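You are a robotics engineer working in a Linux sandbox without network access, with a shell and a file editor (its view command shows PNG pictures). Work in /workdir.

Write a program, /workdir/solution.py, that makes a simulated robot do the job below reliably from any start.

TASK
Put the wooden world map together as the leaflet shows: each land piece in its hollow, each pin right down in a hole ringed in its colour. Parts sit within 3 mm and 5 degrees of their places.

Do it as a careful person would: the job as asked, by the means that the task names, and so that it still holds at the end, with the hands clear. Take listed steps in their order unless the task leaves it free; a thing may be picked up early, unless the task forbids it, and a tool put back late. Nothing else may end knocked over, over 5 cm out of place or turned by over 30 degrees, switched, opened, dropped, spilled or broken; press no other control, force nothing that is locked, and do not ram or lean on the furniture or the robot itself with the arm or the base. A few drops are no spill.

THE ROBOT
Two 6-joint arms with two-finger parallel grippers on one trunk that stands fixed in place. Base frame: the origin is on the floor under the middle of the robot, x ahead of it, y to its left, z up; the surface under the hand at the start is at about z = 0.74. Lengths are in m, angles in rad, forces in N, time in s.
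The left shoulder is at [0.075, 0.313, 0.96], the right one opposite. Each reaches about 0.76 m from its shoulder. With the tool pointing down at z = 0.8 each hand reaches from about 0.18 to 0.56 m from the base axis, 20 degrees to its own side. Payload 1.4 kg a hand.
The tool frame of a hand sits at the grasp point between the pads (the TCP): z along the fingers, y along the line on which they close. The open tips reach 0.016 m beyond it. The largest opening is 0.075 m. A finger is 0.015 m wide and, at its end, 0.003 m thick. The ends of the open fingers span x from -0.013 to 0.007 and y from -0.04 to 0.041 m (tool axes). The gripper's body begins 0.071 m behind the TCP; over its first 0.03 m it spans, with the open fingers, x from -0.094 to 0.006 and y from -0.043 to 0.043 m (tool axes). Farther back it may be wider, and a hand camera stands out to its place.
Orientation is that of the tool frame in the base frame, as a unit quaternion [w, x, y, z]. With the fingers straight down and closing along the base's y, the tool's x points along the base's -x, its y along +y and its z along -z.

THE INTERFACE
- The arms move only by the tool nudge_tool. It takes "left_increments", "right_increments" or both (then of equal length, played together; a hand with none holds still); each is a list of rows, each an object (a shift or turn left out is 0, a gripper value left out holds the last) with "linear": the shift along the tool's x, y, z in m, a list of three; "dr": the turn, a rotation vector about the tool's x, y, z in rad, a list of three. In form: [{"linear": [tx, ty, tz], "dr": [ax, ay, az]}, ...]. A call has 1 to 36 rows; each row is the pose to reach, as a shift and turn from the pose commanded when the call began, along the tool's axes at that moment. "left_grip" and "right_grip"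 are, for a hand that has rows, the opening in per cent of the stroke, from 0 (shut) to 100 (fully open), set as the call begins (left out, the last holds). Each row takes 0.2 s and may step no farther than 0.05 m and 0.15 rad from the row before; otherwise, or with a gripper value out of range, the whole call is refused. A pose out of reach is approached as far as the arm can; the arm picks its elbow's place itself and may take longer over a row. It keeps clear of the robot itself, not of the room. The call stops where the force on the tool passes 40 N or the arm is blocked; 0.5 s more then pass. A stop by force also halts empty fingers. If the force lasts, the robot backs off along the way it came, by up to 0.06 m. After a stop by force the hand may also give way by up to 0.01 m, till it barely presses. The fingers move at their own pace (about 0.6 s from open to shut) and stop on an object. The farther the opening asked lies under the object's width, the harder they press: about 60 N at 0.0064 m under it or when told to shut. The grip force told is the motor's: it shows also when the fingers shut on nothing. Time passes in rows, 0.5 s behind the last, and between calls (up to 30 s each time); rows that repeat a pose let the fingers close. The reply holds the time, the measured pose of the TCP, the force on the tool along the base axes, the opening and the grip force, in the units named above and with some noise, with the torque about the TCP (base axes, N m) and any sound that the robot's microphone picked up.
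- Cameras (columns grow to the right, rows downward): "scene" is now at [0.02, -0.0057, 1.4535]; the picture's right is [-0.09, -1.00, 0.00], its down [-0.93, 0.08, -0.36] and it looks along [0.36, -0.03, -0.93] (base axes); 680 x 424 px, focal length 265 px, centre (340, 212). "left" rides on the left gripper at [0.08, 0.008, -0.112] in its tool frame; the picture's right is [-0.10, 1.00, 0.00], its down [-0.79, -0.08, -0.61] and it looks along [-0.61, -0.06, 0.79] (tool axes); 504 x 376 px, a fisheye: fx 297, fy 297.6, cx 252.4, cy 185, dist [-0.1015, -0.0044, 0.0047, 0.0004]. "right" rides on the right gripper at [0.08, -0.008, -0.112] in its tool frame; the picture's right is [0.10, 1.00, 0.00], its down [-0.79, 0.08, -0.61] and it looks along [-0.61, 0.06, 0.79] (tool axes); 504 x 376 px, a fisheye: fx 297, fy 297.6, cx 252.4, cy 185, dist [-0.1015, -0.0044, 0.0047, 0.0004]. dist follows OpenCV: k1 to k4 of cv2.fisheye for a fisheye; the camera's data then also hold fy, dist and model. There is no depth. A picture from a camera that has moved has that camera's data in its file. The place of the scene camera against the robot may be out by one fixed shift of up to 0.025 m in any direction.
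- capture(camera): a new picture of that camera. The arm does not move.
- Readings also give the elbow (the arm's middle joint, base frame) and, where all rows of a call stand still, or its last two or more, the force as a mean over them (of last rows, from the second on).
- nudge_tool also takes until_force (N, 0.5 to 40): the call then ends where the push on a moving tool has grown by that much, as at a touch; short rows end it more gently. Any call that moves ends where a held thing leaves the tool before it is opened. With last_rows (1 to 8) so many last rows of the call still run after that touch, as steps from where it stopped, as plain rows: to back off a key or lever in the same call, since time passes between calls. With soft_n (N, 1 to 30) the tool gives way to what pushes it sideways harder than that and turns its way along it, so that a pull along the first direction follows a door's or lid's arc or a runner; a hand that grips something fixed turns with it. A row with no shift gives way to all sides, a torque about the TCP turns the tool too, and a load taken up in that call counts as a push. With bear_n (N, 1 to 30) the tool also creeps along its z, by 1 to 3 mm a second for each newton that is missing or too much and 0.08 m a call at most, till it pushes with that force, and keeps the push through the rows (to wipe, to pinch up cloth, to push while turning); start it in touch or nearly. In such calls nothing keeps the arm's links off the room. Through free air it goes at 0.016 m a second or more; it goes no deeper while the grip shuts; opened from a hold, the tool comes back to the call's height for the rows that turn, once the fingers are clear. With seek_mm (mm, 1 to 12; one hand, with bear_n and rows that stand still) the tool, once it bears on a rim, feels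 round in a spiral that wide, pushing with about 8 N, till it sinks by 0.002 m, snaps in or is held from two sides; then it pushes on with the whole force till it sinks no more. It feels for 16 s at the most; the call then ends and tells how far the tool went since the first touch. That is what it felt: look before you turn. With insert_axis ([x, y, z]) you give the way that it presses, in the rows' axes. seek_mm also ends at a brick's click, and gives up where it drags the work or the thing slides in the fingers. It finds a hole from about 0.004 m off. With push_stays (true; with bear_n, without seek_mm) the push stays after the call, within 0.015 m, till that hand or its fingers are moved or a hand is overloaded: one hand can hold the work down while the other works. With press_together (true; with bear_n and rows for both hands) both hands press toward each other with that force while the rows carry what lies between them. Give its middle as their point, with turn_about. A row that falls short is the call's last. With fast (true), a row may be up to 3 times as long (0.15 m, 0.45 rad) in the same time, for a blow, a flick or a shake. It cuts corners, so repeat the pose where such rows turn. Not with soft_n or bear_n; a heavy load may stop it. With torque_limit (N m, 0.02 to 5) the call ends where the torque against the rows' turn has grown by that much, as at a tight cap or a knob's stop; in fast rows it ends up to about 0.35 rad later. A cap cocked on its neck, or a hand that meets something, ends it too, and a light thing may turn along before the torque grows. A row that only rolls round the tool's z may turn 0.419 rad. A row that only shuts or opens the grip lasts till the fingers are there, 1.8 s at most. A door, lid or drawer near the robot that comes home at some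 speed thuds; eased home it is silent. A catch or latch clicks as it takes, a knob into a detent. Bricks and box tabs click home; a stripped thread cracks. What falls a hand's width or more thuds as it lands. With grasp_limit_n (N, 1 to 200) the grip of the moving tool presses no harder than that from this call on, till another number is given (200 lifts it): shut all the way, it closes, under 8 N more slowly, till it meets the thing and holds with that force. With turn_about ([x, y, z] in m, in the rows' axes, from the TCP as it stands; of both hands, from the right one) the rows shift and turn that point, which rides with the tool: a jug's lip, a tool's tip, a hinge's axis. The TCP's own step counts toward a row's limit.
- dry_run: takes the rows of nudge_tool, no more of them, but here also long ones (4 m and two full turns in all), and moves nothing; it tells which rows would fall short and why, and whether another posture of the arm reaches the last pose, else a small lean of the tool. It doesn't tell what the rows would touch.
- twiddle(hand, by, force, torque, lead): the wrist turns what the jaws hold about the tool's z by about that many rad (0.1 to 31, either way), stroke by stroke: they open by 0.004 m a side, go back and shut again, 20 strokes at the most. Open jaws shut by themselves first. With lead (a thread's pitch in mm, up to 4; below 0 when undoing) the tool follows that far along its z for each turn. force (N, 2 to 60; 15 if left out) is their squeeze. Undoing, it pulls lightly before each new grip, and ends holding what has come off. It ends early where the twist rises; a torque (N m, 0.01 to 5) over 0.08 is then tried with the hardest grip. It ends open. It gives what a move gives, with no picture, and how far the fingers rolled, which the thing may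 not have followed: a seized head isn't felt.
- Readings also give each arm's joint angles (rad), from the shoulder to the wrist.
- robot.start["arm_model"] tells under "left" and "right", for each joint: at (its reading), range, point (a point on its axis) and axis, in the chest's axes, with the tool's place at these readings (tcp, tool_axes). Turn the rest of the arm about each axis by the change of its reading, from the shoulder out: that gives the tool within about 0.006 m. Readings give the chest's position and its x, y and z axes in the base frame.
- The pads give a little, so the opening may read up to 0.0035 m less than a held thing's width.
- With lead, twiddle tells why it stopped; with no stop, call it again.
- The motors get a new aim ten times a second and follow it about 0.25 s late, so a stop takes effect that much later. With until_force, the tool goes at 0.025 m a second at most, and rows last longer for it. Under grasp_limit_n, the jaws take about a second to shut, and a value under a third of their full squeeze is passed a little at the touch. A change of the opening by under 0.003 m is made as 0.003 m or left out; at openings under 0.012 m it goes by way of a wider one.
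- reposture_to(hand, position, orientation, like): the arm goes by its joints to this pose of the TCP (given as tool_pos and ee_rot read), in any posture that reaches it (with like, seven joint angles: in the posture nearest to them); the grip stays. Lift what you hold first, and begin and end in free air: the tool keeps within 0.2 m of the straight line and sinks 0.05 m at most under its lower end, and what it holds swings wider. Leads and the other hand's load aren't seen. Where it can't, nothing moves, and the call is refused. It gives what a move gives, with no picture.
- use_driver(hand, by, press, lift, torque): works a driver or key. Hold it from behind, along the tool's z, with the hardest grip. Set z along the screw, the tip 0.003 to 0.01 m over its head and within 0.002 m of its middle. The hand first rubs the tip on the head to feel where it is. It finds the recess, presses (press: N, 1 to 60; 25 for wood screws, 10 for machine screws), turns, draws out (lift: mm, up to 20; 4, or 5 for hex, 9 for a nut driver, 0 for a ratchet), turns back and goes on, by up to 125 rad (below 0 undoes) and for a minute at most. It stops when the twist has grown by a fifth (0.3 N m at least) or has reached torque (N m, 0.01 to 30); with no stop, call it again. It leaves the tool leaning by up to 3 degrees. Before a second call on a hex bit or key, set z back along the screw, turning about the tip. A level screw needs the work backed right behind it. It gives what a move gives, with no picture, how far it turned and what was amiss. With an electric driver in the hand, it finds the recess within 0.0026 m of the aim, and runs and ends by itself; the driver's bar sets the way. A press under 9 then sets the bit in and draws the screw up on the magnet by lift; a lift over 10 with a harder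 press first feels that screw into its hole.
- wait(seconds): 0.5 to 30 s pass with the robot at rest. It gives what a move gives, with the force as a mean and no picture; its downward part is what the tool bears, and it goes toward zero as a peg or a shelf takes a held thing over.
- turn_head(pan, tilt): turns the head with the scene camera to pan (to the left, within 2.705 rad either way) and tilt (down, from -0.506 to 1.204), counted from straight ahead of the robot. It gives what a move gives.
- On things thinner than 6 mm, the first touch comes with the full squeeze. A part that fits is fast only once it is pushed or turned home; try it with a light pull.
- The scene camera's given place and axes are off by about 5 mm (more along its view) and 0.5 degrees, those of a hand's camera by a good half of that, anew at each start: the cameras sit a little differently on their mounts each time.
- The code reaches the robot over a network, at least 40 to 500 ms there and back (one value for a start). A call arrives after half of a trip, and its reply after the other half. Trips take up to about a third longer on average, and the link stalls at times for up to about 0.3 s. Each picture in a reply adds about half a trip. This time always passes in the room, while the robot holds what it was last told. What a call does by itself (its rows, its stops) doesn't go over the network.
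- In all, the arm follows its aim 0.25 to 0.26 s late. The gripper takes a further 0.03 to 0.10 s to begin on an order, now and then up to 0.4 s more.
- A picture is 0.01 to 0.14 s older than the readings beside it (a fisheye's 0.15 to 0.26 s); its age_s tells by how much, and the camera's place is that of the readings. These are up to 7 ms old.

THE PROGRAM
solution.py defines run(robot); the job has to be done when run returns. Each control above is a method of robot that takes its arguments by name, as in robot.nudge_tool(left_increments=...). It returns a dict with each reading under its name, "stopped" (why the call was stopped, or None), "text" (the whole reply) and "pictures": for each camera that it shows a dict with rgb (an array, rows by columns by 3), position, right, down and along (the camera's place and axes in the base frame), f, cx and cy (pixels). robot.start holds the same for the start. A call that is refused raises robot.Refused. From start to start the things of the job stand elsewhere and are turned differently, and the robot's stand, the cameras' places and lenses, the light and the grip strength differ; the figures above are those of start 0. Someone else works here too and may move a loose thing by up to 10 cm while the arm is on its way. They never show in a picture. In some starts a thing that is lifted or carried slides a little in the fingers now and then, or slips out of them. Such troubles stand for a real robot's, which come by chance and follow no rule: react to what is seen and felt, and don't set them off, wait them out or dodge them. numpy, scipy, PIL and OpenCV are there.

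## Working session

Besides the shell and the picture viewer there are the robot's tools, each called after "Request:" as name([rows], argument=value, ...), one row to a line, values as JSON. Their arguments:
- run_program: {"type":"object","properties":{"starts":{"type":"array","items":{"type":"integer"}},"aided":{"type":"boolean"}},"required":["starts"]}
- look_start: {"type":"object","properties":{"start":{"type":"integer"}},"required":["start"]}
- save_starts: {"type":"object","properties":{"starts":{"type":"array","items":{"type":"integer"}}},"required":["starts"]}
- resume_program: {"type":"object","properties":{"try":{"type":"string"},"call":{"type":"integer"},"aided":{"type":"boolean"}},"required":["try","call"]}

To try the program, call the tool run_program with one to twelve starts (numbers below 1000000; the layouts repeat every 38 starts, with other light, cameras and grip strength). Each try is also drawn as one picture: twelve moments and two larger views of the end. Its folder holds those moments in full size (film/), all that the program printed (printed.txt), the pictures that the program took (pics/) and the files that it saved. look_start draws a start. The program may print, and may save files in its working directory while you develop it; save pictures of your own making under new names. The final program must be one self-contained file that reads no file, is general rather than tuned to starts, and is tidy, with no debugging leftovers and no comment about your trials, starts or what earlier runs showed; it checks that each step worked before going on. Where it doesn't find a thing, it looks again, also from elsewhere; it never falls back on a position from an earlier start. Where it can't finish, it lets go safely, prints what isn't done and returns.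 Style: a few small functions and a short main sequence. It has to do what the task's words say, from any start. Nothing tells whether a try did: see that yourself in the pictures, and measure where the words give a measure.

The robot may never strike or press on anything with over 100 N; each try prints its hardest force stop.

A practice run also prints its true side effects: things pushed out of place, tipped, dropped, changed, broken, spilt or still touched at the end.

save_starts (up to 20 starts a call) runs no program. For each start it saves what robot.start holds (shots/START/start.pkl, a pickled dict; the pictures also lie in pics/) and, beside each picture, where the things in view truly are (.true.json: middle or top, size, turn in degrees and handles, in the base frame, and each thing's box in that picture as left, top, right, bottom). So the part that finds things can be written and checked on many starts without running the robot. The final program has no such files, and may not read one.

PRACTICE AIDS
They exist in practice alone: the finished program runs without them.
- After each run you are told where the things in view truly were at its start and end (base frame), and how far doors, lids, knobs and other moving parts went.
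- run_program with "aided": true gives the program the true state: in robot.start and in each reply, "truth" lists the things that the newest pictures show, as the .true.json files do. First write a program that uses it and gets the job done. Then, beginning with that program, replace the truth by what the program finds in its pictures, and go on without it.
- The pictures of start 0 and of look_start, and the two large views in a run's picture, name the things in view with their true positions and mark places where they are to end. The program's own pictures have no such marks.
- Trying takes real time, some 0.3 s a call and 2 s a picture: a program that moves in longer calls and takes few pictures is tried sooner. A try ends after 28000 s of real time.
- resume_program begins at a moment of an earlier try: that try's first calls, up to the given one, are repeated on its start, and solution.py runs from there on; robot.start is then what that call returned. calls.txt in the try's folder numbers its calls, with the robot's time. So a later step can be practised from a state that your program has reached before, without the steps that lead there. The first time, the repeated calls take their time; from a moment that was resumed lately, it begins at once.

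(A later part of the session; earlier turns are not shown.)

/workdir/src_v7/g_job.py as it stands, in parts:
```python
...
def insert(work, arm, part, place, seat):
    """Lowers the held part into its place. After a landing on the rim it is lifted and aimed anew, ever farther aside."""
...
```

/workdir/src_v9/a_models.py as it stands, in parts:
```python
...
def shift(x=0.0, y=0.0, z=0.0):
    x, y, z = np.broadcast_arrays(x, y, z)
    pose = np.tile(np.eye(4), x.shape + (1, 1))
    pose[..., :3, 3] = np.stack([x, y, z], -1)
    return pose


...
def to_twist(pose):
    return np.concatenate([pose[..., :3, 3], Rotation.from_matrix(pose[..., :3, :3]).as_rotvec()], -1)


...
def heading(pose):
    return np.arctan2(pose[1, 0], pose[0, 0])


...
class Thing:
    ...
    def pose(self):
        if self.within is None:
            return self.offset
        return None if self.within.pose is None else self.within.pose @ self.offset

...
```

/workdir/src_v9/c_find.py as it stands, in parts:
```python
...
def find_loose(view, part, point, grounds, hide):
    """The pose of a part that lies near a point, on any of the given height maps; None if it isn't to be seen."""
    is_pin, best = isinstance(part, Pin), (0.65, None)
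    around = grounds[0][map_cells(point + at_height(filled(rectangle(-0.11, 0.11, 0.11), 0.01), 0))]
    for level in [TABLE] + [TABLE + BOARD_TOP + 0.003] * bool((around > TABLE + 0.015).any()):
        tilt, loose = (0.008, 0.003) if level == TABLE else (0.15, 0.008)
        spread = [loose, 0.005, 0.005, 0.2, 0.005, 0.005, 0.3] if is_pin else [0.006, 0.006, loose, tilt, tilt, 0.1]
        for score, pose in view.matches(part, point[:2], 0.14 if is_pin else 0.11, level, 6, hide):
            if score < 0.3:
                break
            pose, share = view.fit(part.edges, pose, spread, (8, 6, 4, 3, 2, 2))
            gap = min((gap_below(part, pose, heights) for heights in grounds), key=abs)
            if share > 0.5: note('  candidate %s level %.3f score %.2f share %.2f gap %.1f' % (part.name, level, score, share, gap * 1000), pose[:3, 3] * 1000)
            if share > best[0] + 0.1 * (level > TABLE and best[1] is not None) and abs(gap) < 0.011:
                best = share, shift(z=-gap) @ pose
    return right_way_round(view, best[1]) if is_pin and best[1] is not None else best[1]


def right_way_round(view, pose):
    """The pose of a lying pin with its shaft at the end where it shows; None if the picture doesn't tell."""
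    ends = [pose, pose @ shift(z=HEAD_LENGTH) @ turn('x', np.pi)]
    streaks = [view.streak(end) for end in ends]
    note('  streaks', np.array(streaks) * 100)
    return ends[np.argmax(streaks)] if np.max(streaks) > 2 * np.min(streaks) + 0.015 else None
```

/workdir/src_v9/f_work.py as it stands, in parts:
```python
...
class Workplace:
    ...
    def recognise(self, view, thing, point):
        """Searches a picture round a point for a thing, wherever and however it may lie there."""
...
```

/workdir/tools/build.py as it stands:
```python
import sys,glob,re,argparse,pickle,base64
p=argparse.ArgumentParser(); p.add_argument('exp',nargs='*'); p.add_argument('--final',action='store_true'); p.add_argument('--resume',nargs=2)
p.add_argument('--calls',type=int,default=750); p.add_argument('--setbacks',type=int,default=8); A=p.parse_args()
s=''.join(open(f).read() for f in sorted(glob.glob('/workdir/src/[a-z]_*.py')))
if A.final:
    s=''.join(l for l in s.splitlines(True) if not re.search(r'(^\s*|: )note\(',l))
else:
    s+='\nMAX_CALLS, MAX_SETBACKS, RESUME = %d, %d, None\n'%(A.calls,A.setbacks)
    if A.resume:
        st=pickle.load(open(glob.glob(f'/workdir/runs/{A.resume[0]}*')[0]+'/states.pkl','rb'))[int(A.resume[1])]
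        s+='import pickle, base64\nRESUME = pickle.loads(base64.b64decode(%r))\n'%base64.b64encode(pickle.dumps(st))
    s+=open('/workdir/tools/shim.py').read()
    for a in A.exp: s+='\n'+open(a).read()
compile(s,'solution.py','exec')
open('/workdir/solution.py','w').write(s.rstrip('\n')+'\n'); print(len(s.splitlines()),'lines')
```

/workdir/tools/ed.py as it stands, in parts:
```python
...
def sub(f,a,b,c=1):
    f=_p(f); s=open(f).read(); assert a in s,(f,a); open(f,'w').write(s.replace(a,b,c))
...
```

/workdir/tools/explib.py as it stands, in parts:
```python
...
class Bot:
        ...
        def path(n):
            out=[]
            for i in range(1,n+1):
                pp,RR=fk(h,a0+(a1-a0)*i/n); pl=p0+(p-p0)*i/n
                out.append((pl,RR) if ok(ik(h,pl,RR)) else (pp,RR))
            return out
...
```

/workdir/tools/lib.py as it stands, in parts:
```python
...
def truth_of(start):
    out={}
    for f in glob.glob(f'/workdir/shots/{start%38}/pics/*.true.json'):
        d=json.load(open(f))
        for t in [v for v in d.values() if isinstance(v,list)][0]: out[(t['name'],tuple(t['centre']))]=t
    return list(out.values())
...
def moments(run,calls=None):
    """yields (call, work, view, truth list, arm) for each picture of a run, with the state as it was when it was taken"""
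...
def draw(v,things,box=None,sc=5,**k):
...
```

```bash
cd /workdir && cat src/g_job.py
```

```text
# ---------------------------------------------------------------- handling the parts

def sight(work, arm, part, tool):
    """Looks at a part again; gives the tool's pose for the grasp, moved along. A pin gets lined up by the fingers."""
    before = part.pose
    if not work.refresh(arm.look(), part) or norm(misfit(part, before)[:, :2]).max() > 0.025:
        raise Setback('the %s is no longer where it was' % part.name)
    moved = part.pose @ inv(before) @ tool
    return shift(*(moved - tool)[:3, 3]) @ tool if isinstance(part, Pin) else moved


def descend(arm, tool, within):
    arm.reach(tool, within)
    note('at', to_twist(inv(tool) @ arm.tool) * 1000, ft(arm))
    if norm(arm.tool[:3, 3] - tool[:3, 3]) > within + 0.003:
        raise Setback("the fingers of the %s hand don't get down" % arm.name)


def shut_on(arm, part, width):
    arm.grip(0)
    note('width %.1f %.1f' % (width * 1000, arm.opening * 1000))
    if not (2 * HEAD_RADIUS if isinstance(part, Pin) else width) - 0.005 < arm.opening < width + 0.003:
        arm.grip(open_width(width))
        raise Setback('the fingers missed the %s' % part.name)


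def grasp(work, arm, part, tool, width):
    """Shuts the fingers on a piece or a standing pin, guided by the hand's camera."""
    tool = sight(work, arm, part, tool)
    descend(arm, shift(z=0.022) @ tool, 0.0045)
    descend(arm, sight(work, arm, part, tool), 0.0013)
    shut_on(arm, part, width)
    work.refresh(arm.look(), part.within if isinstance(part, Pin) else part)
    if isinstance(part, Pin):
        part.put(arm.tool @ lined_up(inv(arm.tool) @ part.pose))


def grasp_lying(work, arm, pin, tool, width):
    """Shuts the fingers on a lying pin. They first feel for the ground, whose height tells how far off the pin lies."""
    hold = inv(pin.pose) @ tool
    tool = sight(work, arm, pin, tool)
    arm.touch_down(tool)
    felt = shift(z=(arm.tool - tool)[2, 3] + 0.0014)
    note('felt %.1f' % (felt[2, 3] * 1000))
    pin.put(felt @ pin.pose)
    arm.rise(HOVER)
    tool = sight(work, arm, pin, felt @ tool)
    descend(arm, shift(z=0.018) @ tool, 0.0045)
    descend(arm, tool, 0.0013)
    shut_on(arm, pin, width)
    pin.put(shift(*(tool - arm.tool)[:3, 3]) @ arm.tool @ inv(hold))


def lined_up(pin_in_hand):
    """A pin's pose in the tool frame once the pads have squared it and centred it between them."""
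    axis, middle = pin_in_hand[:3, 2], (pin_in_hand @ shift(z=HEAD_LENGTH / 2))[:3, 3]
    return from_twist([*middle * [1, 0, 1], *np.cross(axis, axis * [1, 0, 1])]) @ shift(*-middle) @ pin_in_hand


def pose_for(work, arm, part, place):
    """The part's pose in a place, relative to that, which suits the way it is held."""
    holds, heights = (inv(part.offset)[None], np.array([arm.opening])), height_map(work.things(but=arm))
    for leeway in (0, 0.002, 0.004):
        tools, costs = grasp_costs(arm, heights, part, place.pose, holds, leeway)
        if np.isfinite(costs[0]):
            return inv(place.pose) @ tools[0] @ part.offset
    raise Setback("the %s can't be put into the %s as it is held" % (part.name, place.name))


def compare(work, arm, part, place):
    """Measures the held part and its place in one picture; tells whether the place is still there.

    A pin, or a pale piece high in front of the leaflet, may not stand out; it is then taken to be held as before.
    """
    view = arm.look()
    seen = work.refresh(view, part) or isinstance(part, Pin) or work.refresh(view, part, [0.006] * 3 + [0.2] * 3)
    high_up = (part.pose - place.pose)[2, 3] > 0.018
    if arm.opening < 0.005 or not (seen or high_up or work.refresh(view, part, least_share=0.3)):
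        raise Setback('the %s has slipped in the fingers' % part.name)
    return work.refresh(view, place)


def hover(work, arm, part, place):
    """Brings the held part over its place; gives the pose that it is to have in there."""
    for _ in range(3):
        seat = pose_for(work, arm, part, place)
        work.travel(arm, shift(z=place.depth + 0.02) @ place.pose @ seat @ inv(part.offset))
        if compare(work, arm, part, place):
            return seat
        if not (work.confirm if place in work.holes else work.locate)(place.within):
            break
    raise Setback('the %s is not to be seen' % place.name)


def lower(arm, part, target, heights, force=0.0):
    """Takes the held part to each height above a target in turn, then bears straight down on it with a light force."""
    aims = arm.joints_for(shift(z=heights) @ target @ inv(part.offset))
    arm.go([*aims, aims[-1] + arm.lead(part.pose[:3, 3], [0, 0, -force])], 0.004)


def measure(work, arm, part, place, seat):
    """How far the held part is from its seat, along the base's axes."""
    if not compare(work, arm, part, place):
        raise Setback('the %s is not to be seen' % place.name)
    note('INSERT', part.name, misfit(part, place.pose @ seat).mean(0) * 1000, to_twist(inv(place.pose @ seat) @ part.pose)[3:] * 1000, ft(arm), truth(part))
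    return misfit(part, place.pose @ seat).mean(0)


def spiral(attempt, size):
    """How far beside its place to aim a part: not at all at first, then ever farther and to all sides."""
    return size * np.sqrt(max(attempt - 1, 0)) * circle(13)[0][5 * attempt % 13]


def has_dropped_in(arm, piece, off):
    """Whether a held piece with this misfit is in its hollow, as deep as the fingertips beside it let it go."""
    tips = apply(inv(piece.offset), hand_cloud(arm.opening)[0])[:, 2].min()
    off = off - [0, 0, np.clip(SEA_LAYER - tips, 0, 0.001)]
    ray = (piece.pose - arm.tool @ arm.mount)[:3, 3]
    return norm(apparent(off[None], ray))[0] < 0.002 and off[2] < HOLLOW_DEPTH - 0.0012


def fit_piece(work, arm, piece, hollow, seat):
    """Lowers the held piece into its hollow. After a landing on the rim it is lifted and aimed anew."""
    target = hollow.pose @ seat
    lower(arm, piece, target, [hollow.depth + 0.003])
    off = measure(work, arm, piece, hollow, seat)
    floor = np.clip(hollow.depth + 0.004 - off[2], -0.004, 0)
    for attempt in range(14):
        yaw = heading(inv(hollow.pose @ seat) @ piece.pose)
        target = shift(*0.8 * (spiral(attempt, 0.0004) - off[:2])) @ target @ turn('z', -0.8 * yaw)
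        lower(arm, piece, target, (hollow.depth + 0.008, floor + hollow.depth - 0.001, floor - 0.008))
        off = measure(work, arm, piece, hollow, seat)
        if has_dropped_in(arm, piece, off):
            return
    raise Setback("%s doesn't go into its hollow" % piece.name)


def push_in(work, arm, pin, hole, height, forces):
    """Pushes the held pin down from a height; tells whether it may be let go, as it is in or its hole has moved."""
    for force in forces:
        arm.push(pin.pose[:3, 3], height, [[0, 0, -force]] * 5)
        if not compare(work, arm, pin, hole):
            return True
        off = misfit(pin, hole.pose)[0]
        note('INSERT', pin.name, off * 1000, 'pushed', truth(pin))
        if norm(off[:2]) > 0.008 or off[2] < max(height - 0.002, 0.6 * hole.depth):
            return norm(off[:2]) < 0.008
    return off[2] < hole.depth - 0.002


def stick_pin(work, arm, pin, hole, seat):
    """Sets the held pin's point into a hole and pushes it in. After a landing on the rim it is aimed anew."""
    target, lean, forces = hole.pose @ seat, arm.tool[:2, 2], PIN_PUSHES if hole.colour else (2.0,)
    lower(arm, pin, target, [hole.depth + 0.003])
    off = measure(work, arm, pin, hole, seat)
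    rim = hole.depth + np.clip(hole.depth + 0.003 - off[2], -0.007, 0.003)
    for attempt in range(14):
        target = shift(*0.8 * (spiral(attempt, 0.0015) - 0.004 * lean * (lean @ lean) - off[:2])) @ target
        lower(arm, pin, target, (hole.depth + 0.01, rim - 0.001, rim - 0.005), forces[0] / 6)
        off = measure(work, arm, pin, hole, seat)
        entered = off[2] < hole.depth + min(0.0004 * attempt - 0.002, 0) and norm(off[:2]) < 0.006
        if entered and push_in(work, arm, pin, hole, off[2], forces):
            return
        arm.rise(max(hole.depth - off[2], 0) + 0.01)
        if norm(off[:2]) > 0.008:
            lower(arm, pin, target, (hole.depth + 0.01, hole.depth + 0.003))
            off = measure(work, arm, pin, hole, seat)
    raise Setback("the %s doesn't go into the %s" % (pin.name, hole.name))


def let_go(arm, part, place=None):
    part.put(part.pose, place)
    arm.play([arm.joints] * 2)
    arm.grip(open_width(arm.opening))
    arm.rise(HOVER)


def carry(work, part, goal):
    """Takes a part one leg toward its goal. A pin that the fingers have pushed in may stand askew, so it is pressed."""
    heights = height_map(thing for thing in work.things() if thing is not part)
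    arm, tool, width, place = first_leg(work.arms, heights, part, part.holds, goal, lambda: work.stops(part, goal))
    work.travel(arm, shift(z=HOVER) @ tool, open_width(width))
    (grasp_lying if isinstance(part, Pin) and part.within is None else grasp)(work, arm, part, tool, width)
    part.put(part.pose, arm)
    work.lift(arm, 0.04)
    seat = hover(work, arm, part, place)
    if place.depth:
        (stick_pin if isinstance(part, Pin) else fit_piece)(work, arm, part, place, seat)
    else:
        arm.touch_down(place.pose @ seat @ inv(part.offset))
    let_go(arm, part, place if place.depth else None)
    if place in work.holes:
        press_home(work, part)


def press_home(work, pin):
    """Presses on a pin's head with the shut fingertips, rocking them a little so that it settles upright."""
    pin.put(settled(pin), pin.within)
    heights = height_map(work.things(but=pin))
    arm, tool, *_ = first_leg(work.arms, heights, pin, columns(ways_to_press()), pin.within)
    work.travel(arm, shift(z=0.03) @ tool, 0.0)
    before = pin.pose
    if work.refresh(arm.look(), pin.within):
        arm.reach(shift(*(pin.pose - before)[:3, 3] + [0, 0, 0.004]) @ tool, 0.0013)
        rocking = 7 * np.array([[0, 0], *circle(5)[0], [1, 0], [0, 0]])
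        force = min(PIN_PUSHES) if sits_in(pin, pin.within) else max(PIN_PUSHES)
        arm.push(pin.pose[:3, 3] + [0, 0, HEAD_LENGTH], 0.007 + pin.offset[2, 3], at_height(rocking, -force))
        arm.rise(0.03)


def advance(work, part, goal):
    """Does the next thing that brings a part nearer to its goal, and looks whether it worked."""
    if part.within is goal:
        press_home(work, part)
    else:
        carry(work, part, goal)
    if part.within is not None and not work.confirm(part):
        raise Setback("the %s doesn't sit right" % part.name)


def put_aside(work, arm, part):
    """Sets a part down, as it is held, on a free spot of the table in easy reach."""
    spots = work.free_spots(part, np.array([0.4, 0.4 * arm.side]), 0.04)
    down = shift(*spots.T, TABLE - apply(part.pose, part.cloud)[:, 2].min())[:, None]
    tools = (down @ turn('z', [0, 0.8, -0.8, 1.6, -1.6]) @ shift(*-part.pose[:2, 3]) @ arm.tool).reshape(-1, 4, 4)
    tools = tools[np.isfinite(posture_cost(arm, tools))]
    tools = tools[clearance(height_map(work.things(but=arm)), tools, hand_cloud(open_width(arm.opening))) > -0.006]
    if not len(tools):
        raise Setback('there is no room to put the %s down' % part.name)
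    work.travel(arm, shift(z=0.04) @ tools[0])
    arm.touch_down(tools[0])
    let_go(arm, part)


def free_hands(work):
    """After a setback: lifts the hands clear, and puts down what they still hold."""
    for arm in list(work.unparked):
        part = work.part_in(arm)
        if part is None:
            arm.grip(arm.opening + 0.006)
        work.lift(arm, max(TABLE + 0.1 - arm.tool[2, 3], 0))
        if part is not None and arm.opening > 0.005:
            put_aside(work, arm, part)
        elif part is not None:
            part.put(levelled(part.pose, TABLE + part.thick) @ part.under_top)


def bring(work, part, goal):
    """Takes a part to its goal. After a setback it is looked for and taken up anew, maybe with another hold."""
    troubled = False
    for _ in range(8):
        try:
            if troubled or any(work.part_in(arm) for arm in work.arms):
                free_hands(work)
            if troubled and goal in work.holes and goal.is_in(work.board):
                work.confirm(goal.within)
            if work.time_is_up() or not goal.is_in(work.board):
                return
            if (troubled or part.within is None) and not work.locate(part):
                return
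            if not sits_in(part, goal):
                advance(work, part, goal)
            if sits_in(part, goal):
                return
            troubled = False
        except Setback as setback:
            note('SETBACK', setback)
            part.holds[2] += work.chance.uniform(0, 0.7, len(part.holds[2]))
            troubled = True
    if isinstance(part, Pin) and part.within is None:
        part.put(None)


# ---------------------------------------------------------------- the job

def get_bearings(work):
    for pan in (0, 0.3, -0.3):
        try:
            work.survey(pan)
            work.calibrate()
            work.survey()
            work.locate(work.holder)
            for pin in work.pins:
                if pin.pose is None:
                    work.locate(pin)
            return True
        except Setback as setback:
            print('Looking again:', setback)
    return False


def place_pieces(work):
    for piece in work.pieces:
        if piece.within is not piece.hollow:
            bring(work, piece, piece.hollow)
    return all(piece.within is piece.hollow for piece in work.pieces)


def place_pins(work):
    """Fills the holes farthest from the holder first, while no pins stand in the way of the leaning hand."""
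    holes = [hole for hole in work.holes if hole.is_in(work.board)]
    source = work.board if work.holder.pose is None else work.holder
    done = []
    for hole in sorted(holes, key=lambda hole: -norm(hole.pose[:2, 3] - source.pose[:2, 3])):
        pins = [pin for pin in work.pins if pin.colour == hole.colour and pin.within not in done]
        pin = min(pins, key=lambda pin: (pin.within is not hole, pin.within in work.holes, pin.pose is None))
        if work.part_in(hole) in (None, pin) and not sits_in(pin, hole):
            bring(work, pin, hole)
        if not hole.is_in(work.board):
            return
        done.append(hole)


def inspect(work):
    """Looks at every piece and its pins once more; what doesn't sit right counts as loose again."""
    for piece in work.pieces:
        if piece.within is piece.hollow:
            parts = [piece] + [pin for pin in work.pins if pin.is_in(piece)]
            for view in work.views_of(piece.pose[:3, 3], 1, SIDE_LOOK):
                parts = [part for part in parts if not work.check(view, part)]
                work.count_pins(view, piece)
            for part in parts:
                if part.is_in(work.board):
                    work.confirm(part)


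def undone(work):
    loose = [piece.name for piece in work.pieces if piece.within is not piece.hollow]
    return loose + ['the %s pin of %s' % (hole.colour, hole.within.name) for hole in work.holes
                    if not any(sits_in(pin, hole) for pin in work.pins)]


def clear_off(work):
    """Puts down whatever is still held and takes both arms away from the map."""
    for _ in range(3):
        with contextlib.suppress(Setback):
            free_hands(work)
            work.park()
            return


def run(robot):
    work = Workplace(robot)
    for attempt in range(4 if get_bearings(work) else 0):
        with contextlib.suppress(Setback):
            if place_pieces(work) or attempt:
                place_pins(work)
            free_hands(work)
            inspect(work)
            if not undone(work):
                break
    clear_off(work)
    print('Not done: ' + ', '.join(undone(work)) if undone(work) else 'The map is complete.')
```

```bash
cd /workdir && cut -c1-140 src/a_models.py | awk 'length($0)<135' | sed -n 1,360p | grep -v "^ *[0-9\(\[-].*,$" | head -330
```

```text
"""Puts the wooden world map together: each land piece into its hollow, then each pin into a ring of its colour.

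Poses are 4 x 4 matrices in the base frame. Lengths are in metres, except in the drawings, which are in millimetres.
"""
import contextlib
import itertools
import re

import cv2
import numpy as np
from scipy.optimize import least_squares
from scipy.spatial import KDTree
from scipy.spatial.transform import Rotation

TABLE = 0.74
BOARD_TOP, SEA_LAYER, HOLLOW_DEPTH, HOLLOW_PLAY = 0.018, 0.0045, 0.004, 0.00075
RING_RADIUS, KNOB_RADIUS, KNOB_HEIGHT = 0.0075, 0.007, 0.018
HEAD_RADIUS, HEAD_LENGTH, SHAFT_LENGTH, TOP_ROUNDING = 0.006, 0.018, 0.012, 0.0005
RIGHT_DOWN, PIN_PUSHES, TIME_ALLOWED = 0.0014, (30.0, 35.0), 6000

# The pieces in the leaflet's order, drawn on the board (x east, y north). A tint is log(red/green), log(blue/green).
PIECES = {
    'Greenland': dict(tint=(0.06, -0.13), outline=[
    'South America': dict(tint=(0.14, -0.33), holes=[('green', -75.35, -37.66)], outline=[
    'North America': dict(tint=(0.35, -0.48), knob=(-127.59, 61.88),
                          holes=[('red', -140.37, 36.22), ('blue', -108.47, 34.79)], outline=[
    'Australia': dict(tint=(0.33, -0.41), holes=[('blue', 151.09, -54.98)], outline=[
    'Europe': dict(tint=(0.14, -0.30), holes=[('red', 36.7, 59.53)], outline=[
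    'Africa': dict(tint=(0.28, -0.52), knob=(9.3, 4.19), holes=[('yellow', 23.68, -43.65)], outline=[
    'Asia': dict(tint=(0.39, -0.47), knob=(103.92, 59.52),
                 holes=[('yellow', 83.78, 20.13), ('green', 122.89, 25.86)], outline=[
}
HOLDER = dict(tint=(0.26, -0.40), thick=0.018, outline=[-72, -34, 72, -34, 72, 34, -72, 34],
              holes=[(None, x, y) for x in (-54, -18, 18, 54) for y in (-18, 18)])
BOARD_RIM = [-225, -120, 225, -120, 225, 120, -225, 120]
PIN_TINTS = {'yellow': (0.2, -1.2), 'green': (-0.45, -0.6), 'blue': (-0.33, 0.5), 'red': (1.2, -0.3)}

# The change of red, green and blue that is expected when going outward across an edge.
OFF_WOOD, ONTO_WOOD, DARKER = (-1, 0, 0.85), (1, 0, -0.75), (-0.3, -0.3, -0.3)
OFF_RING = {'red': (-0.3, 1, 0.6), 'blue': (1, 0.3, -1), 'green': (1, -0.5, 0.3), 'yellow': (-0.2, -0.8, 1)}
OFF_PIN = {'red': (-0.7, 1, 0.3), 'blue': (0.7, 0.4, -1), 'green': (0.7, -1, 0.5), 'yellow': (-0.4, -0.6, 1)}

# A finger's outline as its camera sees it, in the tool frame; y counts outward from the pad.
FINGER = np.array([[7.4, 17.4, -35.1], [7.3, 7.5, -11.0], [7.2, 2.2, 19.1], [4.9, 0.1, 16.7], [-6.6, -0.3, 13.6],
                   [-42.9, 1.8, -27.1]]) / 1000
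TIP, PAD_HALF, STROKE = 0.016, 0.0065, 0.075
BASE_PLATE = np.array([[-0.1, -0.44], [0.165, -0.44], [0.165, 0.44], [-0.1, 0.44]])
PLATE_UNDERSIDE, PLATE_TOP = 0.785, 0.86
ARM_FOOT = np.array([0.06, 0.3, 0.96])
FLIP = np.diag([-1.0, 1.0, -1.0, 1.0])


class Setback(Exception):
    """A step didn't work; the part has to be looked for and taken up anew."""


# ---------------------------------------------------------------- geometry

def shift(x=0.0, y=0.0, z=0.0):
    x, y, z = np.broadcast_arrays(x, y, z)
    pose = np.tile(np.eye(4), x.shape + (1, 1))
    pose[..., :3, 3] = np.stack([x, y, z], -1)
    return pose


def turn(axis, angle):
    pose = np.tile(np.eye(4), np.shape(angle) + (1, 1))
    i, j = ('xyz'.index(axis) + 1) % 3, ('xyz'.index(axis) + 2) % 3
    pose[..., i, i] = pose[..., j, j] = np.cos(angle)
    pose[..., j, i], pose[..., i, j] = np.sin(angle), -np.sin(angle)
    return pose


def from_twist(twist):
    pose = shift(*twist[:3])
    pose[:3, :3] = Rotation.from_rotvec(twist[3:]).as_matrix()
    return pose


def to_twist(pose):
    return np.concatenate([pose[..., :3, 3], Rotation.from_matrix(pose[..., :3, :3]).as_rotvec()], -1)


def apply(pose, points):
    return points @ np.swapaxes(pose[..., :3, :3], -1, -2) + pose[..., None, :3, 3]


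def heading(pose):
    return np.arctan2(pose[1, 0], pose[0, 0])


def levelled(pose, z=TABLE):
    return shift(*pose[:2, 3], z) @ turn('z', heading(pose))


def at_height(points, z):
    return np.column_stack([points, np.broadcast_to(z, len(points))])


def norm(vectors):
    return np.linalg.norm(vectors, axis=-1)


inv = np.linalg.inv


def inside(polygon, points):
    a, b = polygon, np.roll(polygon, -1, 0)
    x, y = points[:, :1], points[:, 1:2]
    crossing = a[:, 0] + (y - a[:, 1]) * (b[:, 0] - a[:, 0]) / (b[:, 1] - a[:, 1] + 1e-12)
    return (((a[:, 1] > y) != (b[:, 1] > y)) & (crossing > x)).sum(1) % 2 == 1


def along(corners, step, margin, closed=True):
    """Points along a polygon's sides, kept off its corners, with the sides' directions."""
    points, directions = [], []
    for a, b in zip(corners, np.roll(corners, -1, 0) if closed else corners[1:]):
        length = norm(b - a)
        count = max(1, int((length - 2 * margin) / step) + 1)
        points.append((a + b) / 2 + np.outer(np.arange(count) - (count - 1) / 2, b - a) * step / length)
        directions.append(np.tile((b - a) / length, (count, 1)))
    return np.vstack(points), np.vstack(directions)


def outward(directions):
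    return np.column_stack([directions[:, 1], -directions[:, 0]])


def widened(polygon, by):
    sides = np.roll(polygon, -1, 0) - polygon
    after = outward(sides / norm(sides)[:, None])
    before = np.roll(after, 1, 0)
    return polygon + by * (after + before) / np.maximum(1 + (after * before).sum(1), 0.5)[:, None]


def filled(polygon, step=0.002):
    grid = np.mgrid[tuple(slice(a, b, step) for a, b in zip(polygon.min(0), polygon.max(0)))].reshape(2, -1).T
    return np.vstack([grid[inside(polygon, grid)], along(polygon, step, 0)[0]])


def rectangle(near, far, half_width):
    return np.array([[near, -half_width], [far, -half_width], [far, half_width], [near, half_width]])


def circle(count=32):
    """Points of the unit circle and the directions in which it runs there."""
    angles = np.arange(count) * 2 * np.pi / count
    return np.column_stack([np.cos(angles), np.sin(angles)]), np.column_stack([-np.sin(angles), np.cos(angles)])


def cylinder(radius, bottom, top):
    return np.vstack([at_height(filled(radius * circle(12)[0]), z) for z in np.linspace(bottom, top, 6)])


def edge(points, directions, change, keep=slice(None)):
    """Rows of an edge model: a point, the edge's direction (anticlockwise as seen) and the change of colour."""
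    directions = directions if directions.shape[1] == 3 else at_height(directions, 0)
    return np.column_stack([points, directions, np.tile(change, (len(points), 1))])[keep]


def carried(edges, pose):
    return np.column_stack([apply(pose, edges[:, :3]), edges[:, 3:6] @ pose[:3, :3].T, edges[:, 6:]])


def pointing_down(direction, lean):
    """The tool's attitude with its fingers down, leaning toward the given compass direction."""
    return turn('z', direction) @ turn('y', -np.asarray(lean)) @ FLIP


# ---------------------------------------------------------------- the things on the table

class Thing:
    """Something with a pose, which it keeps relative to whatever it is in: a place, a part or a hand."""

    def __init__(self, name, pose=None, within=None):
        self.name, self.offset, self.within = name, pose, within

    @property
    def pose(self):
        if self.within is None:
            return self.offset
        return None if self.within.pose is None else self.within.pose @ self.offset

    def put(self, pose, within=None):
        self.offset, self.within = pose if within is None else inv(within.pose) @ pose, within

    def is_in(self, other):
        return self is other or isinstance(self.within, Thing) and self.within.is_in(other) or self.within is other


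class Place(Thing):
    """Where a part may be put: a hollow, a hole or a spot on the bare table."""

    def __init__(self, name, pose, within=None, depth=0.0, colour=None):
        super().__init__(name, pose, within)
        self.depth, self.colour = depth, colour
        self.cloud = cylinder(RING_RADIUS + 0.001, 0, 0)


class Slab(Thing):
    """A flat wooden part: a land piece or the pin holder. Its frame is in the middle of its underside."""

    def __init__(self, name, outline, tint, holes=(), knob=None, thick=0.014, board=None):
        super().__init__(name)
        outline = np.reshape(outline, (-1, 2)) / 1000
        middle = (outline.min(0) + outline.max(0)) / 2
        self.thick, self.outline = thick, outline - middle
        self.tints = [tint] + [PIN_TINTS[hue] for hue in PIN_TINTS if any(hole[0] in (hue, None) for hole in holes)]
        self.holes = [Place('hole in ' + name, shift(*np.divide(at, 1000) - middle, thick), self, SHAFT_LENGTH, colour)
                      for colour, *at in holes]
        self.knob = None if knob is None else np.array(knob) / 1000 - middle
        self.hollow = Place('hollow', shift(*middle, BOARD_TOP - HOLLOW_DEPTH), board, HOLLOW_DEPTH)
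        self.cloud = np.vstack([at_height(filled(self.outline), z) for z in (0, thick / 2, thick)])
        if knob is not None:
            self.cloud = np.vstack([self.cloud, cylinder(KNOB_RADIUS, thick, thick + KNOB_HEIGHT) + [*self.knob, 0]])
        self.border = along(widened(self.outline, -0.00013), 0.0015, 0.001)
        self.under_top, self.marks = shift(z=-thick), at_height(self.outline, 0)

    def edges(self, eye, foot=True):
        points, directions = self.border
        out = outward(directions)
        facing = ((eye[:2] - points) * out).sum(1)
        side = facing * self.thick / norm(eye - at_height(points, 0)) ** 2 > 0.01
        beside = points + (eye[:2] - points) * (np.sign(facing) * self.thick / eye[2])[:, None]
        clear = ~inside(self.outline, beside + 0.002 * out) & ~inside(self.outline, (points + beside) / 2 + 0.001 * out)
        rows = [edge(at_height(points, self.thick), directions, OFF_WOOD, (facing < 0) & clear),
                edge(at_height(points, 0.0007), directions, OFF_WOOD, side & clear & foot),
                edge(at_height(points, self.thick), directions, DARKER, side)]
        ring, around = circle(24)
        rows += [edge(apply(hole.offset, at_height(RING_RADIUS * ring, 0)), around, OFF_RING[hole.colour])
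                 for hole in self.holes if hole.colour]
        rows = np.vstack(rows)
        for z in np.linspace(0, KNOB_HEIGHT, 3) + self.thick if self.knob is not None else ():
            sight = rows[:, :2] + (eye[:2] - rows[:, :2]) * ((z - rows[:, 2]) / (eye[2] - rows[:, 2]))[:, None]
            rows = rows[norm(sight - self.knob) > KNOB_RADIUS + 0.0025]
        return rows


class Pin(Thing):
    """A map pin. Its frame is under its head, with z toward the head's top. Its outline is that of a lying head."""

    thick, outline = HEAD_RADIUS, rectangle(-HEAD_LENGTH / 2, HEAD_LENGTH / 2, HEAD_RADIUS)
    under_top = turn('y', np.pi / 2) @ shift(z=-HEAD_LENGTH / 2)
    marks = np.array([[0, 0, -SHAFT_LENGTH]])

    def __init__(self, colour):
        super().__init__(colour + ' pin')
        self.colour, self.tints = colour, [PIN_TINTS[colour]]
        self.cloud = np.vstack([cylinder(HEAD_RADIUS, 0, HEAD_LENGTH), cylinder(0.002, -SHAFT_LENGTH, 0)])

    def edges(self, eye, foot=True):
        ring, around = circle(56)
        radius, rounding = 0.00565, 0.0005
        near = ring @ eye[:2] - radius
        rows = []
        for z, way in ((HEAD_LENGTH - rounding, 1), (rounding, -1))[:1 + foot]:
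            end_seen = way * (eye[2] - z) > 0
            shown = (near if not end_seen else -near) > 0.2 * norm(eye[:2])
            directions = around * (way if end_seen else -way)
            rows.append(edge(at_height(radius * ring, z), directions, OFF_PIN[self.colour], shown))
        across = np.array([-eye[1], eye[0]]) / norm(eye[:2])
        heights = np.linspace(0.002 if foot else 0.008, HEAD_LENGTH - 0.002, 14)
        for way in (1, -1):
            rows.append(edge(at_height(np.tile(way * radius * across, (14, 1)), heights),
                             np.tile([0, 0, way], (14, 1)), OFF_PIN[self.colour]))
        return np.vstack(rows)


class Board(Thing):
    """The board with its hollows and their pieces. Its frame is in the middle of its underside."""

    def __init__(self):
        super().__init__('board')
        self.pieces = [Slab(name, board=self, **drawing) for name, drawing in PIECES.items()]
        self.outline = np.reshape(BOARD_RIM, (-1, 2)) / 1000
        self.hollows = {piece: widened(piece.outline, HOLLOW_PLAY) + piece.hollow.offset[:2, 3]
                        for piece in self.pieces}
        self.cloud, self.marks = at_height(filled(self.outline), BOARD_TOP), at_height(self.outline, BOARD_TOP)

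    def edges(self, eye, foot=True):
        points, directions = along(self.outline, 0.004, 0.003)
        facing = ((eye[:2] - points) * outward(directions)).sum(1)
        rows = [edge(at_height(points, BOARD_TOP - SEA_LAYER * (facing > 0)), directions, ONTO_WOOD,
                     (facing < -0.01) | (facing > 0.04))]
        for piece, hollow in self.hollows.items():
            if piece.within is piece.hollow:
                seat = piece.hollow.offset @ piece.offset
                rows.append(carried(piece.edges(apply(inv(seat), eye[None])[0], foot=False)[::3], seat))
                continue
            points, directions = along(hollow, 0.002, 0.0012)
            out = outward(directions)
            far = ((eye[:2] - points) * out).sum(1) < 0
            beside = points + (eye[:2] - points) * (np.where(far, 1, -1) * HOLLOW_DEPTH / (eye[2] - BOARD_TOP))[:, None]
            clear = inside(hollow, beside - 0.001 * out) & inside(hollow, beside - 0.003 * out)
            rows.append(edge(at_height(points, BOARD_TOP - SEA_LAYER * far), directions, OFF_WOOD, clear))
        return np.vstack(rows)


class Leaflet(Thing):
    """The standing leaflet as an obstacle. Its frame is at its foot, with x toward its back."""

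    FACE = np.array([[0, -0.21, 0], [0.1406, -0.21, 0.265], [0.1406, 0.21, 0.265], [0, 0.21, 0]])

    def __init__(self):
        super().__init__('leaflet')
        ground = filled(rectangle(-0.006, 0.2, 0.212))
        self.cloud = at_height(ground, np.minimum(2 * (ground[:, 0] + 0.008), 0.28))

    def edges(self, eye, foot=True):
        return edge(*along(self.FACE, 0.005, 0.005), DARKER)


def misfit(part, pose):
    """How far the part's marks lie from where they would be at the given pose, along the base's axes."""
    return apply(part.pose, part.marks) - apply(pose, part.marks)


def apparent(off, ray):
    """A misfit less most of its share along the line of sight, of which a picture tells least."""
    return off - 0.65 * ray * (off.mean(0) @ ray) / (ray @ ray)


def sits_in(part, place):
    return part.within is place and part.offset[2, 3] < RIGHT_DOWN


def settled(part):
    """The pose of a part in its place without the noise of measuring: level, and right down unless it stands proud."""
    x, y = (0, 0) if isinstance(part, Pin) else part.offset[:2, 3]
    z = 0 if sits_in(part, part.within) else part.offset[2, 3]
```

```bash
cd /workdir && cat > tools/t_holder.py <<'EOF'
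import sys; sys.path.insert(0,'/workdir/tools')
from lib import *
ims=[]
for c,w,v,T,a in moments('034_start457',{46}):
    print(c, w.holder.pose[:3,3], np.degrees(heading(w.holder.pose)))
    ok=w.recognise(v,w.holder,w.holder.pose[:3,3])
    print(ok, w.holder.pose[:3,3], np.degrees(to_twist(w.holder.pose)[3:]), 'cam', v.pose[:3,3])
    ims.append(draw(v,[(w.holder,w.holder.pose)]+[(w.pins[0],h.pose) for h in w.holder.holes],box=125,sc=4))
cv2.imwrite('/workdir/v/m.png',np.hstack(ims))
print([t for t in truth_of(457) if 'holder' in t['name']])
EOF
python tools/t_holder.py
```

```text
46 [0.59 0.2  0.74] 119.99999999999999
      candidate pin holder level 0.740 score 0.76 share 0.86 gap -7.5 [593.17 205.45 732.9 ]
      candidate pin holder level 0.740 score 0.73 share 0.86 gap -7.6 [593.17 205.46 732.9 ]
      candidate pin holder level 0.761 score 0.66 share 0.86 gap -7.7 [593.3  205.33 732.84]
      candidate pin holder level 0.761 score 0.64 share 0.86 gap -7.8 [593.34 205.28 732.82]
    pins [None, None, None, 'red', 'green', 'green', 'blue', 'blue']
True [0.59 0.21 0.74] [  0.31  -0.73 118.62] cam [0.45 0.22 0.91]
[]
```

View /workdir/v/m.png

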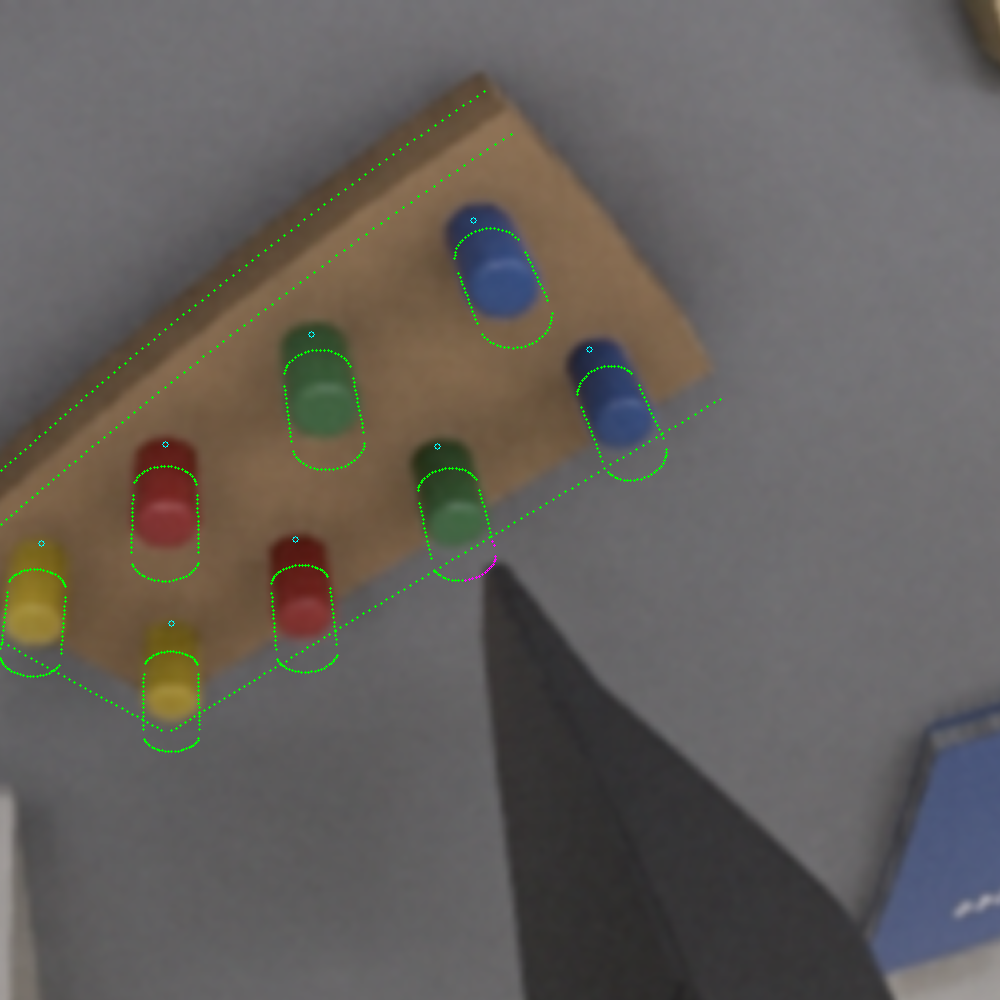

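```bash
cd /workdir && cat tools/ed.py && python - <<'EOF'
import sys; sys.path.insert(0,'tools')
from ed import *
sub('c_find','''    """The pose of a part that lies near a point, on any of the given height maps; None if it isn't to be seen."""
    is_pin, best = isinstance(part, Pin), (0.65, None)
''','''    """The pose of a part that lies near a point, on any of the given height maps; None if it isn't to be seen.

    Where it seems to float or to be sunk, the camera's height is off by that much, and both are put right.
    """
    is_pin, best = isinstance(part, Pin), (0.65, None, None)
''')
sub('c_find','''                best = share, shift(z=-gap) @ pose
    return right_way_round(view, best[1]) if is_pin and best[1] is not None else best[1]
''','''                best = share, shift(z=-gap) @ pose, shift(z=-gap) @ view.pose
    if best[1] is None:
        return None
    _, pose, view.pose = best
    return right_way_round(view, pose) if is_pin else pose
''')
EOF
python tools/t_holder.py; cat tools/t_log.py; cat tools/t_mock.py | head -40
```

```text
def _p(f): return '/workdir/'+f if '/' in f else '/workdir/src/%s.py'%f
def sub(f,a,b,c=1):
    f=_p(f); s=open(f).read(); assert a in s,(f,a); open(f,'w').write(s.replace(a,b,c))
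def between(f,a,b,new):
    f=_p(f); s=open(f).read(); i=s.index(a); j=s.index(b,i+1) if b else len(s); open(f,'w').write(s[:i]+new+s[j:])
46 [0.59 0.2  0.74] 119.99999999999999
      candidate pin holder level 0.740 score 0.76 share 0.86 gap -7.5 [593.17 205.45 732.9 ]
      candidate pin holder level 0.740 score 0.73 share 0.86 gap -7.6 [593.17 205.46 732.9 ]
      candidate pin holder level 0.761 score 0.66 share 0.86 gap -7.7 [593.3  205.33 732.84]
      candidate pin holder level 0.761 score 0.64 share 0.86 gap -7.8 [593.34 205.28 732.82]
    pins ['yellow', 'yellow', 'red', 'red', 'green', 'green', 'blue', 'blue']
True [0.59 0.21 0.74] [  0.31  -0.73 118.62] cam [0.45 0.22 0.92]
[]
import pickle,sys; sys.path.insert(0,'tools')
from lib import *
s,log=pickle.load(open(f'/workdir/runs/{sys.argv[1]}/log.pkl','rb')); side=sys.argv[2]
for i in range(int(sys.argv[3])-1,int(sys.argv[4])):
    n,k,r=log[i]
    if side+'_tool_pos' in r: print(i+1,r[side+'_tool_pos'],r[side+'_ft_force'],r[side+'_width'],len(k.get(side+'_increments',[])),r[side+'_joint angles'],r['time_s'],r['stopped'],np.array(k[side+'_increments'][-1]['linear'])*1000 if side+'_increments' in k else '',[r[q] for q in r if 'reach' in q])
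    else: print(i+1,n,k)
"""kinematic mock: runs the job from the state after get_bearings of a run, vision always agreeing"""
import sys,re; sys.path.insert(0,'/workdir/tools')
import lib
from lib import *
run_=glob.glob('/workdir/runs/'+sys.argv[1]+'*')[0]
start,log=pickle.load(open(run_+'/log.pkl','rb')); states=pickle.load(open(run_+'/states.pkl','rb'))
first=int(re.search(r'\[(\d+) p\d+ t\d+\] BRING',open(run_+'/printed.txt').read())[1]); st=states[first]
class Mock:
    class Refused(Exception): pass
    def __init__(s): s.start=start; s.pose={}; s.width={}; s.t=0; s.calls=0
    def reply(s):
        r=dict(text='',stopped=None,time_s=s.t); s.calls+=1
        for n,p in s.pose.items():
            r[n+'_tool_pos']=p[:3,3].tolist(); r[n+'_ee_rot']=np.roll(Rotation.from_matrix(p[:3,:3]).as_quat(),1).tolist(); r[n+'_width']=s.width[n]; r[n+'_joint angles']=[0]*7
        return r
    def nudge_tool(s,**k):
        for n in s.pose:
            rows=k.get(n+'_increments')
            if rows:
                assert 1<=len(rows)<=36
                P=[np.eye(4)]+[from_twist(r['linear']+r['dr']) for r in rows]
                for a,b in zip(P,P[1:]):
                    t=to_twist(inv(a)@b); assert norm(t[:3])<=0.05 and norm(t[3:])<=0.15,t
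                s.pose[n]=s.pose[n]@P[-1]; s.t+=0.2*len(rows)+0.8
                if n+'_grip' in k: s.width[n]=max(k[n+'_grip']*0.00075,W[0])
        return s.reply()
    def dry_run(s,**k): assert 1<=len(list(k.values())[0])<=36; return dict(text='every row is in reach')
    def reposture_to(s,**k): return s.reply()
r=Mock(); w=Workplace(r); W=[0]
things,places=[w.board,w.holder,w.leaflet,*w.pieces,*w.pins],[*(p.hollow for p in w.pieces),*w.holes,*w.holder.holes,*w.arms,None]
for t,(o,k) in zip(things,st['things']): t.offset,t.within=o,places[k]
for a,d in zip(w.arms,st['arms']): vars(a).update(d); r.pose[a.name]=forward(a.base,a.aim); r.width[a.name]=a.opening
vars(w).update(st['work']); w.unparked=[w.arms[k] for k in st['unparked']]
class V:
    def __init__(s,a): s.pose=a.tool@a.mount
Arm.look=lambda a:V(a)
Workplace.refresh=lambda *a,**k:True
Workplace.recognise=lambda *a,**k:True
Workplace.count_pins=lambda *a,**k:True
_shut=lib.shut_on
```

View /workdir/v/m.png

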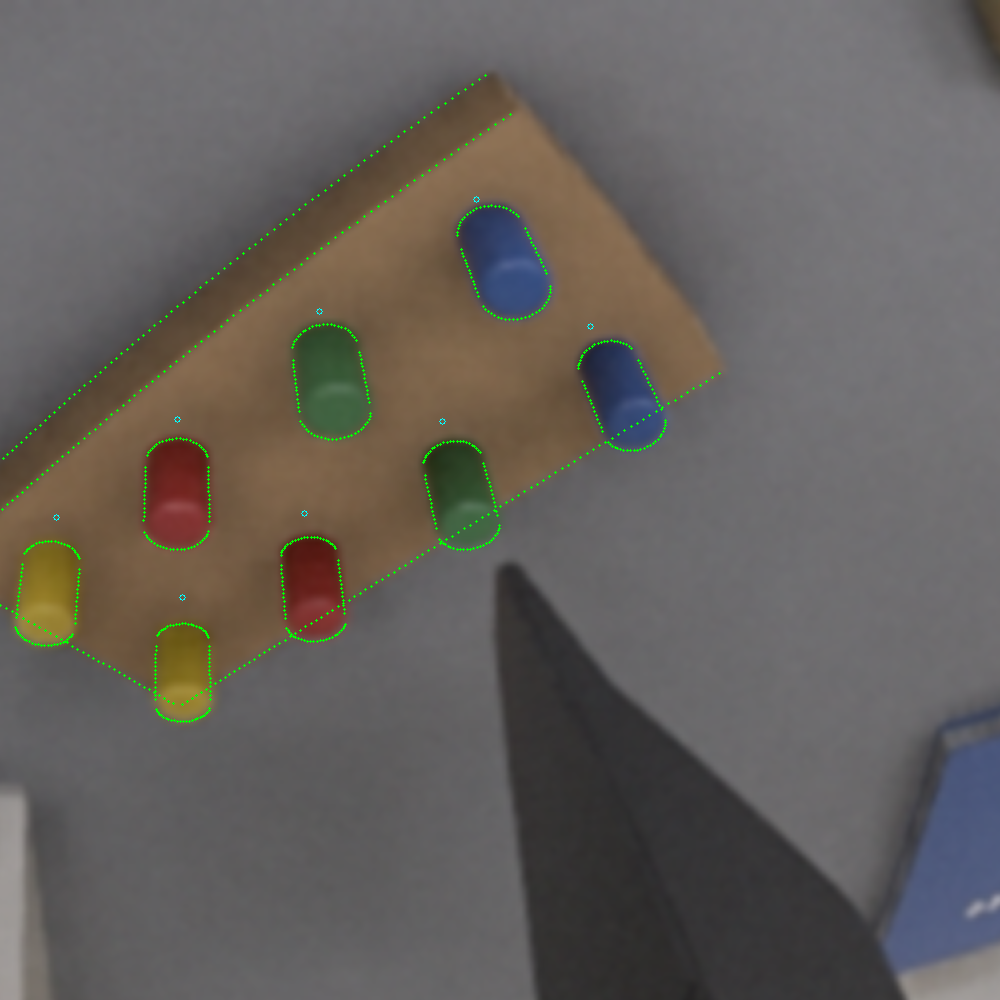

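```bash
cd /workdir && rm -rf src_v10 && cp -r src src_v10 && python tools/build.py --calls 1100 --setbacks 8 && python -c "import ast;ast.parse(open('solution.py').read())" && wc -l solution.py && df -h /workdir | tail -1 && ls runs | sed 's/_start/ /' | awk '$1>=31{print $1, $2%38}' | awk '{a[$1]=a[$1]" "$2} END{for(k in a) print k":"a[k]}'
```

```text
1807 lines
1807 solution.py
/dev/vda        252G  5.4G   76G   7% /
031: 3 8 20 21 23 27 31 32 33 35 36 37
032: 10 11 12 14 16 18 19 23 24 25 26 37
033: 0 1 2 4 5 6 7 9 13 15 17 22
034: 1
```

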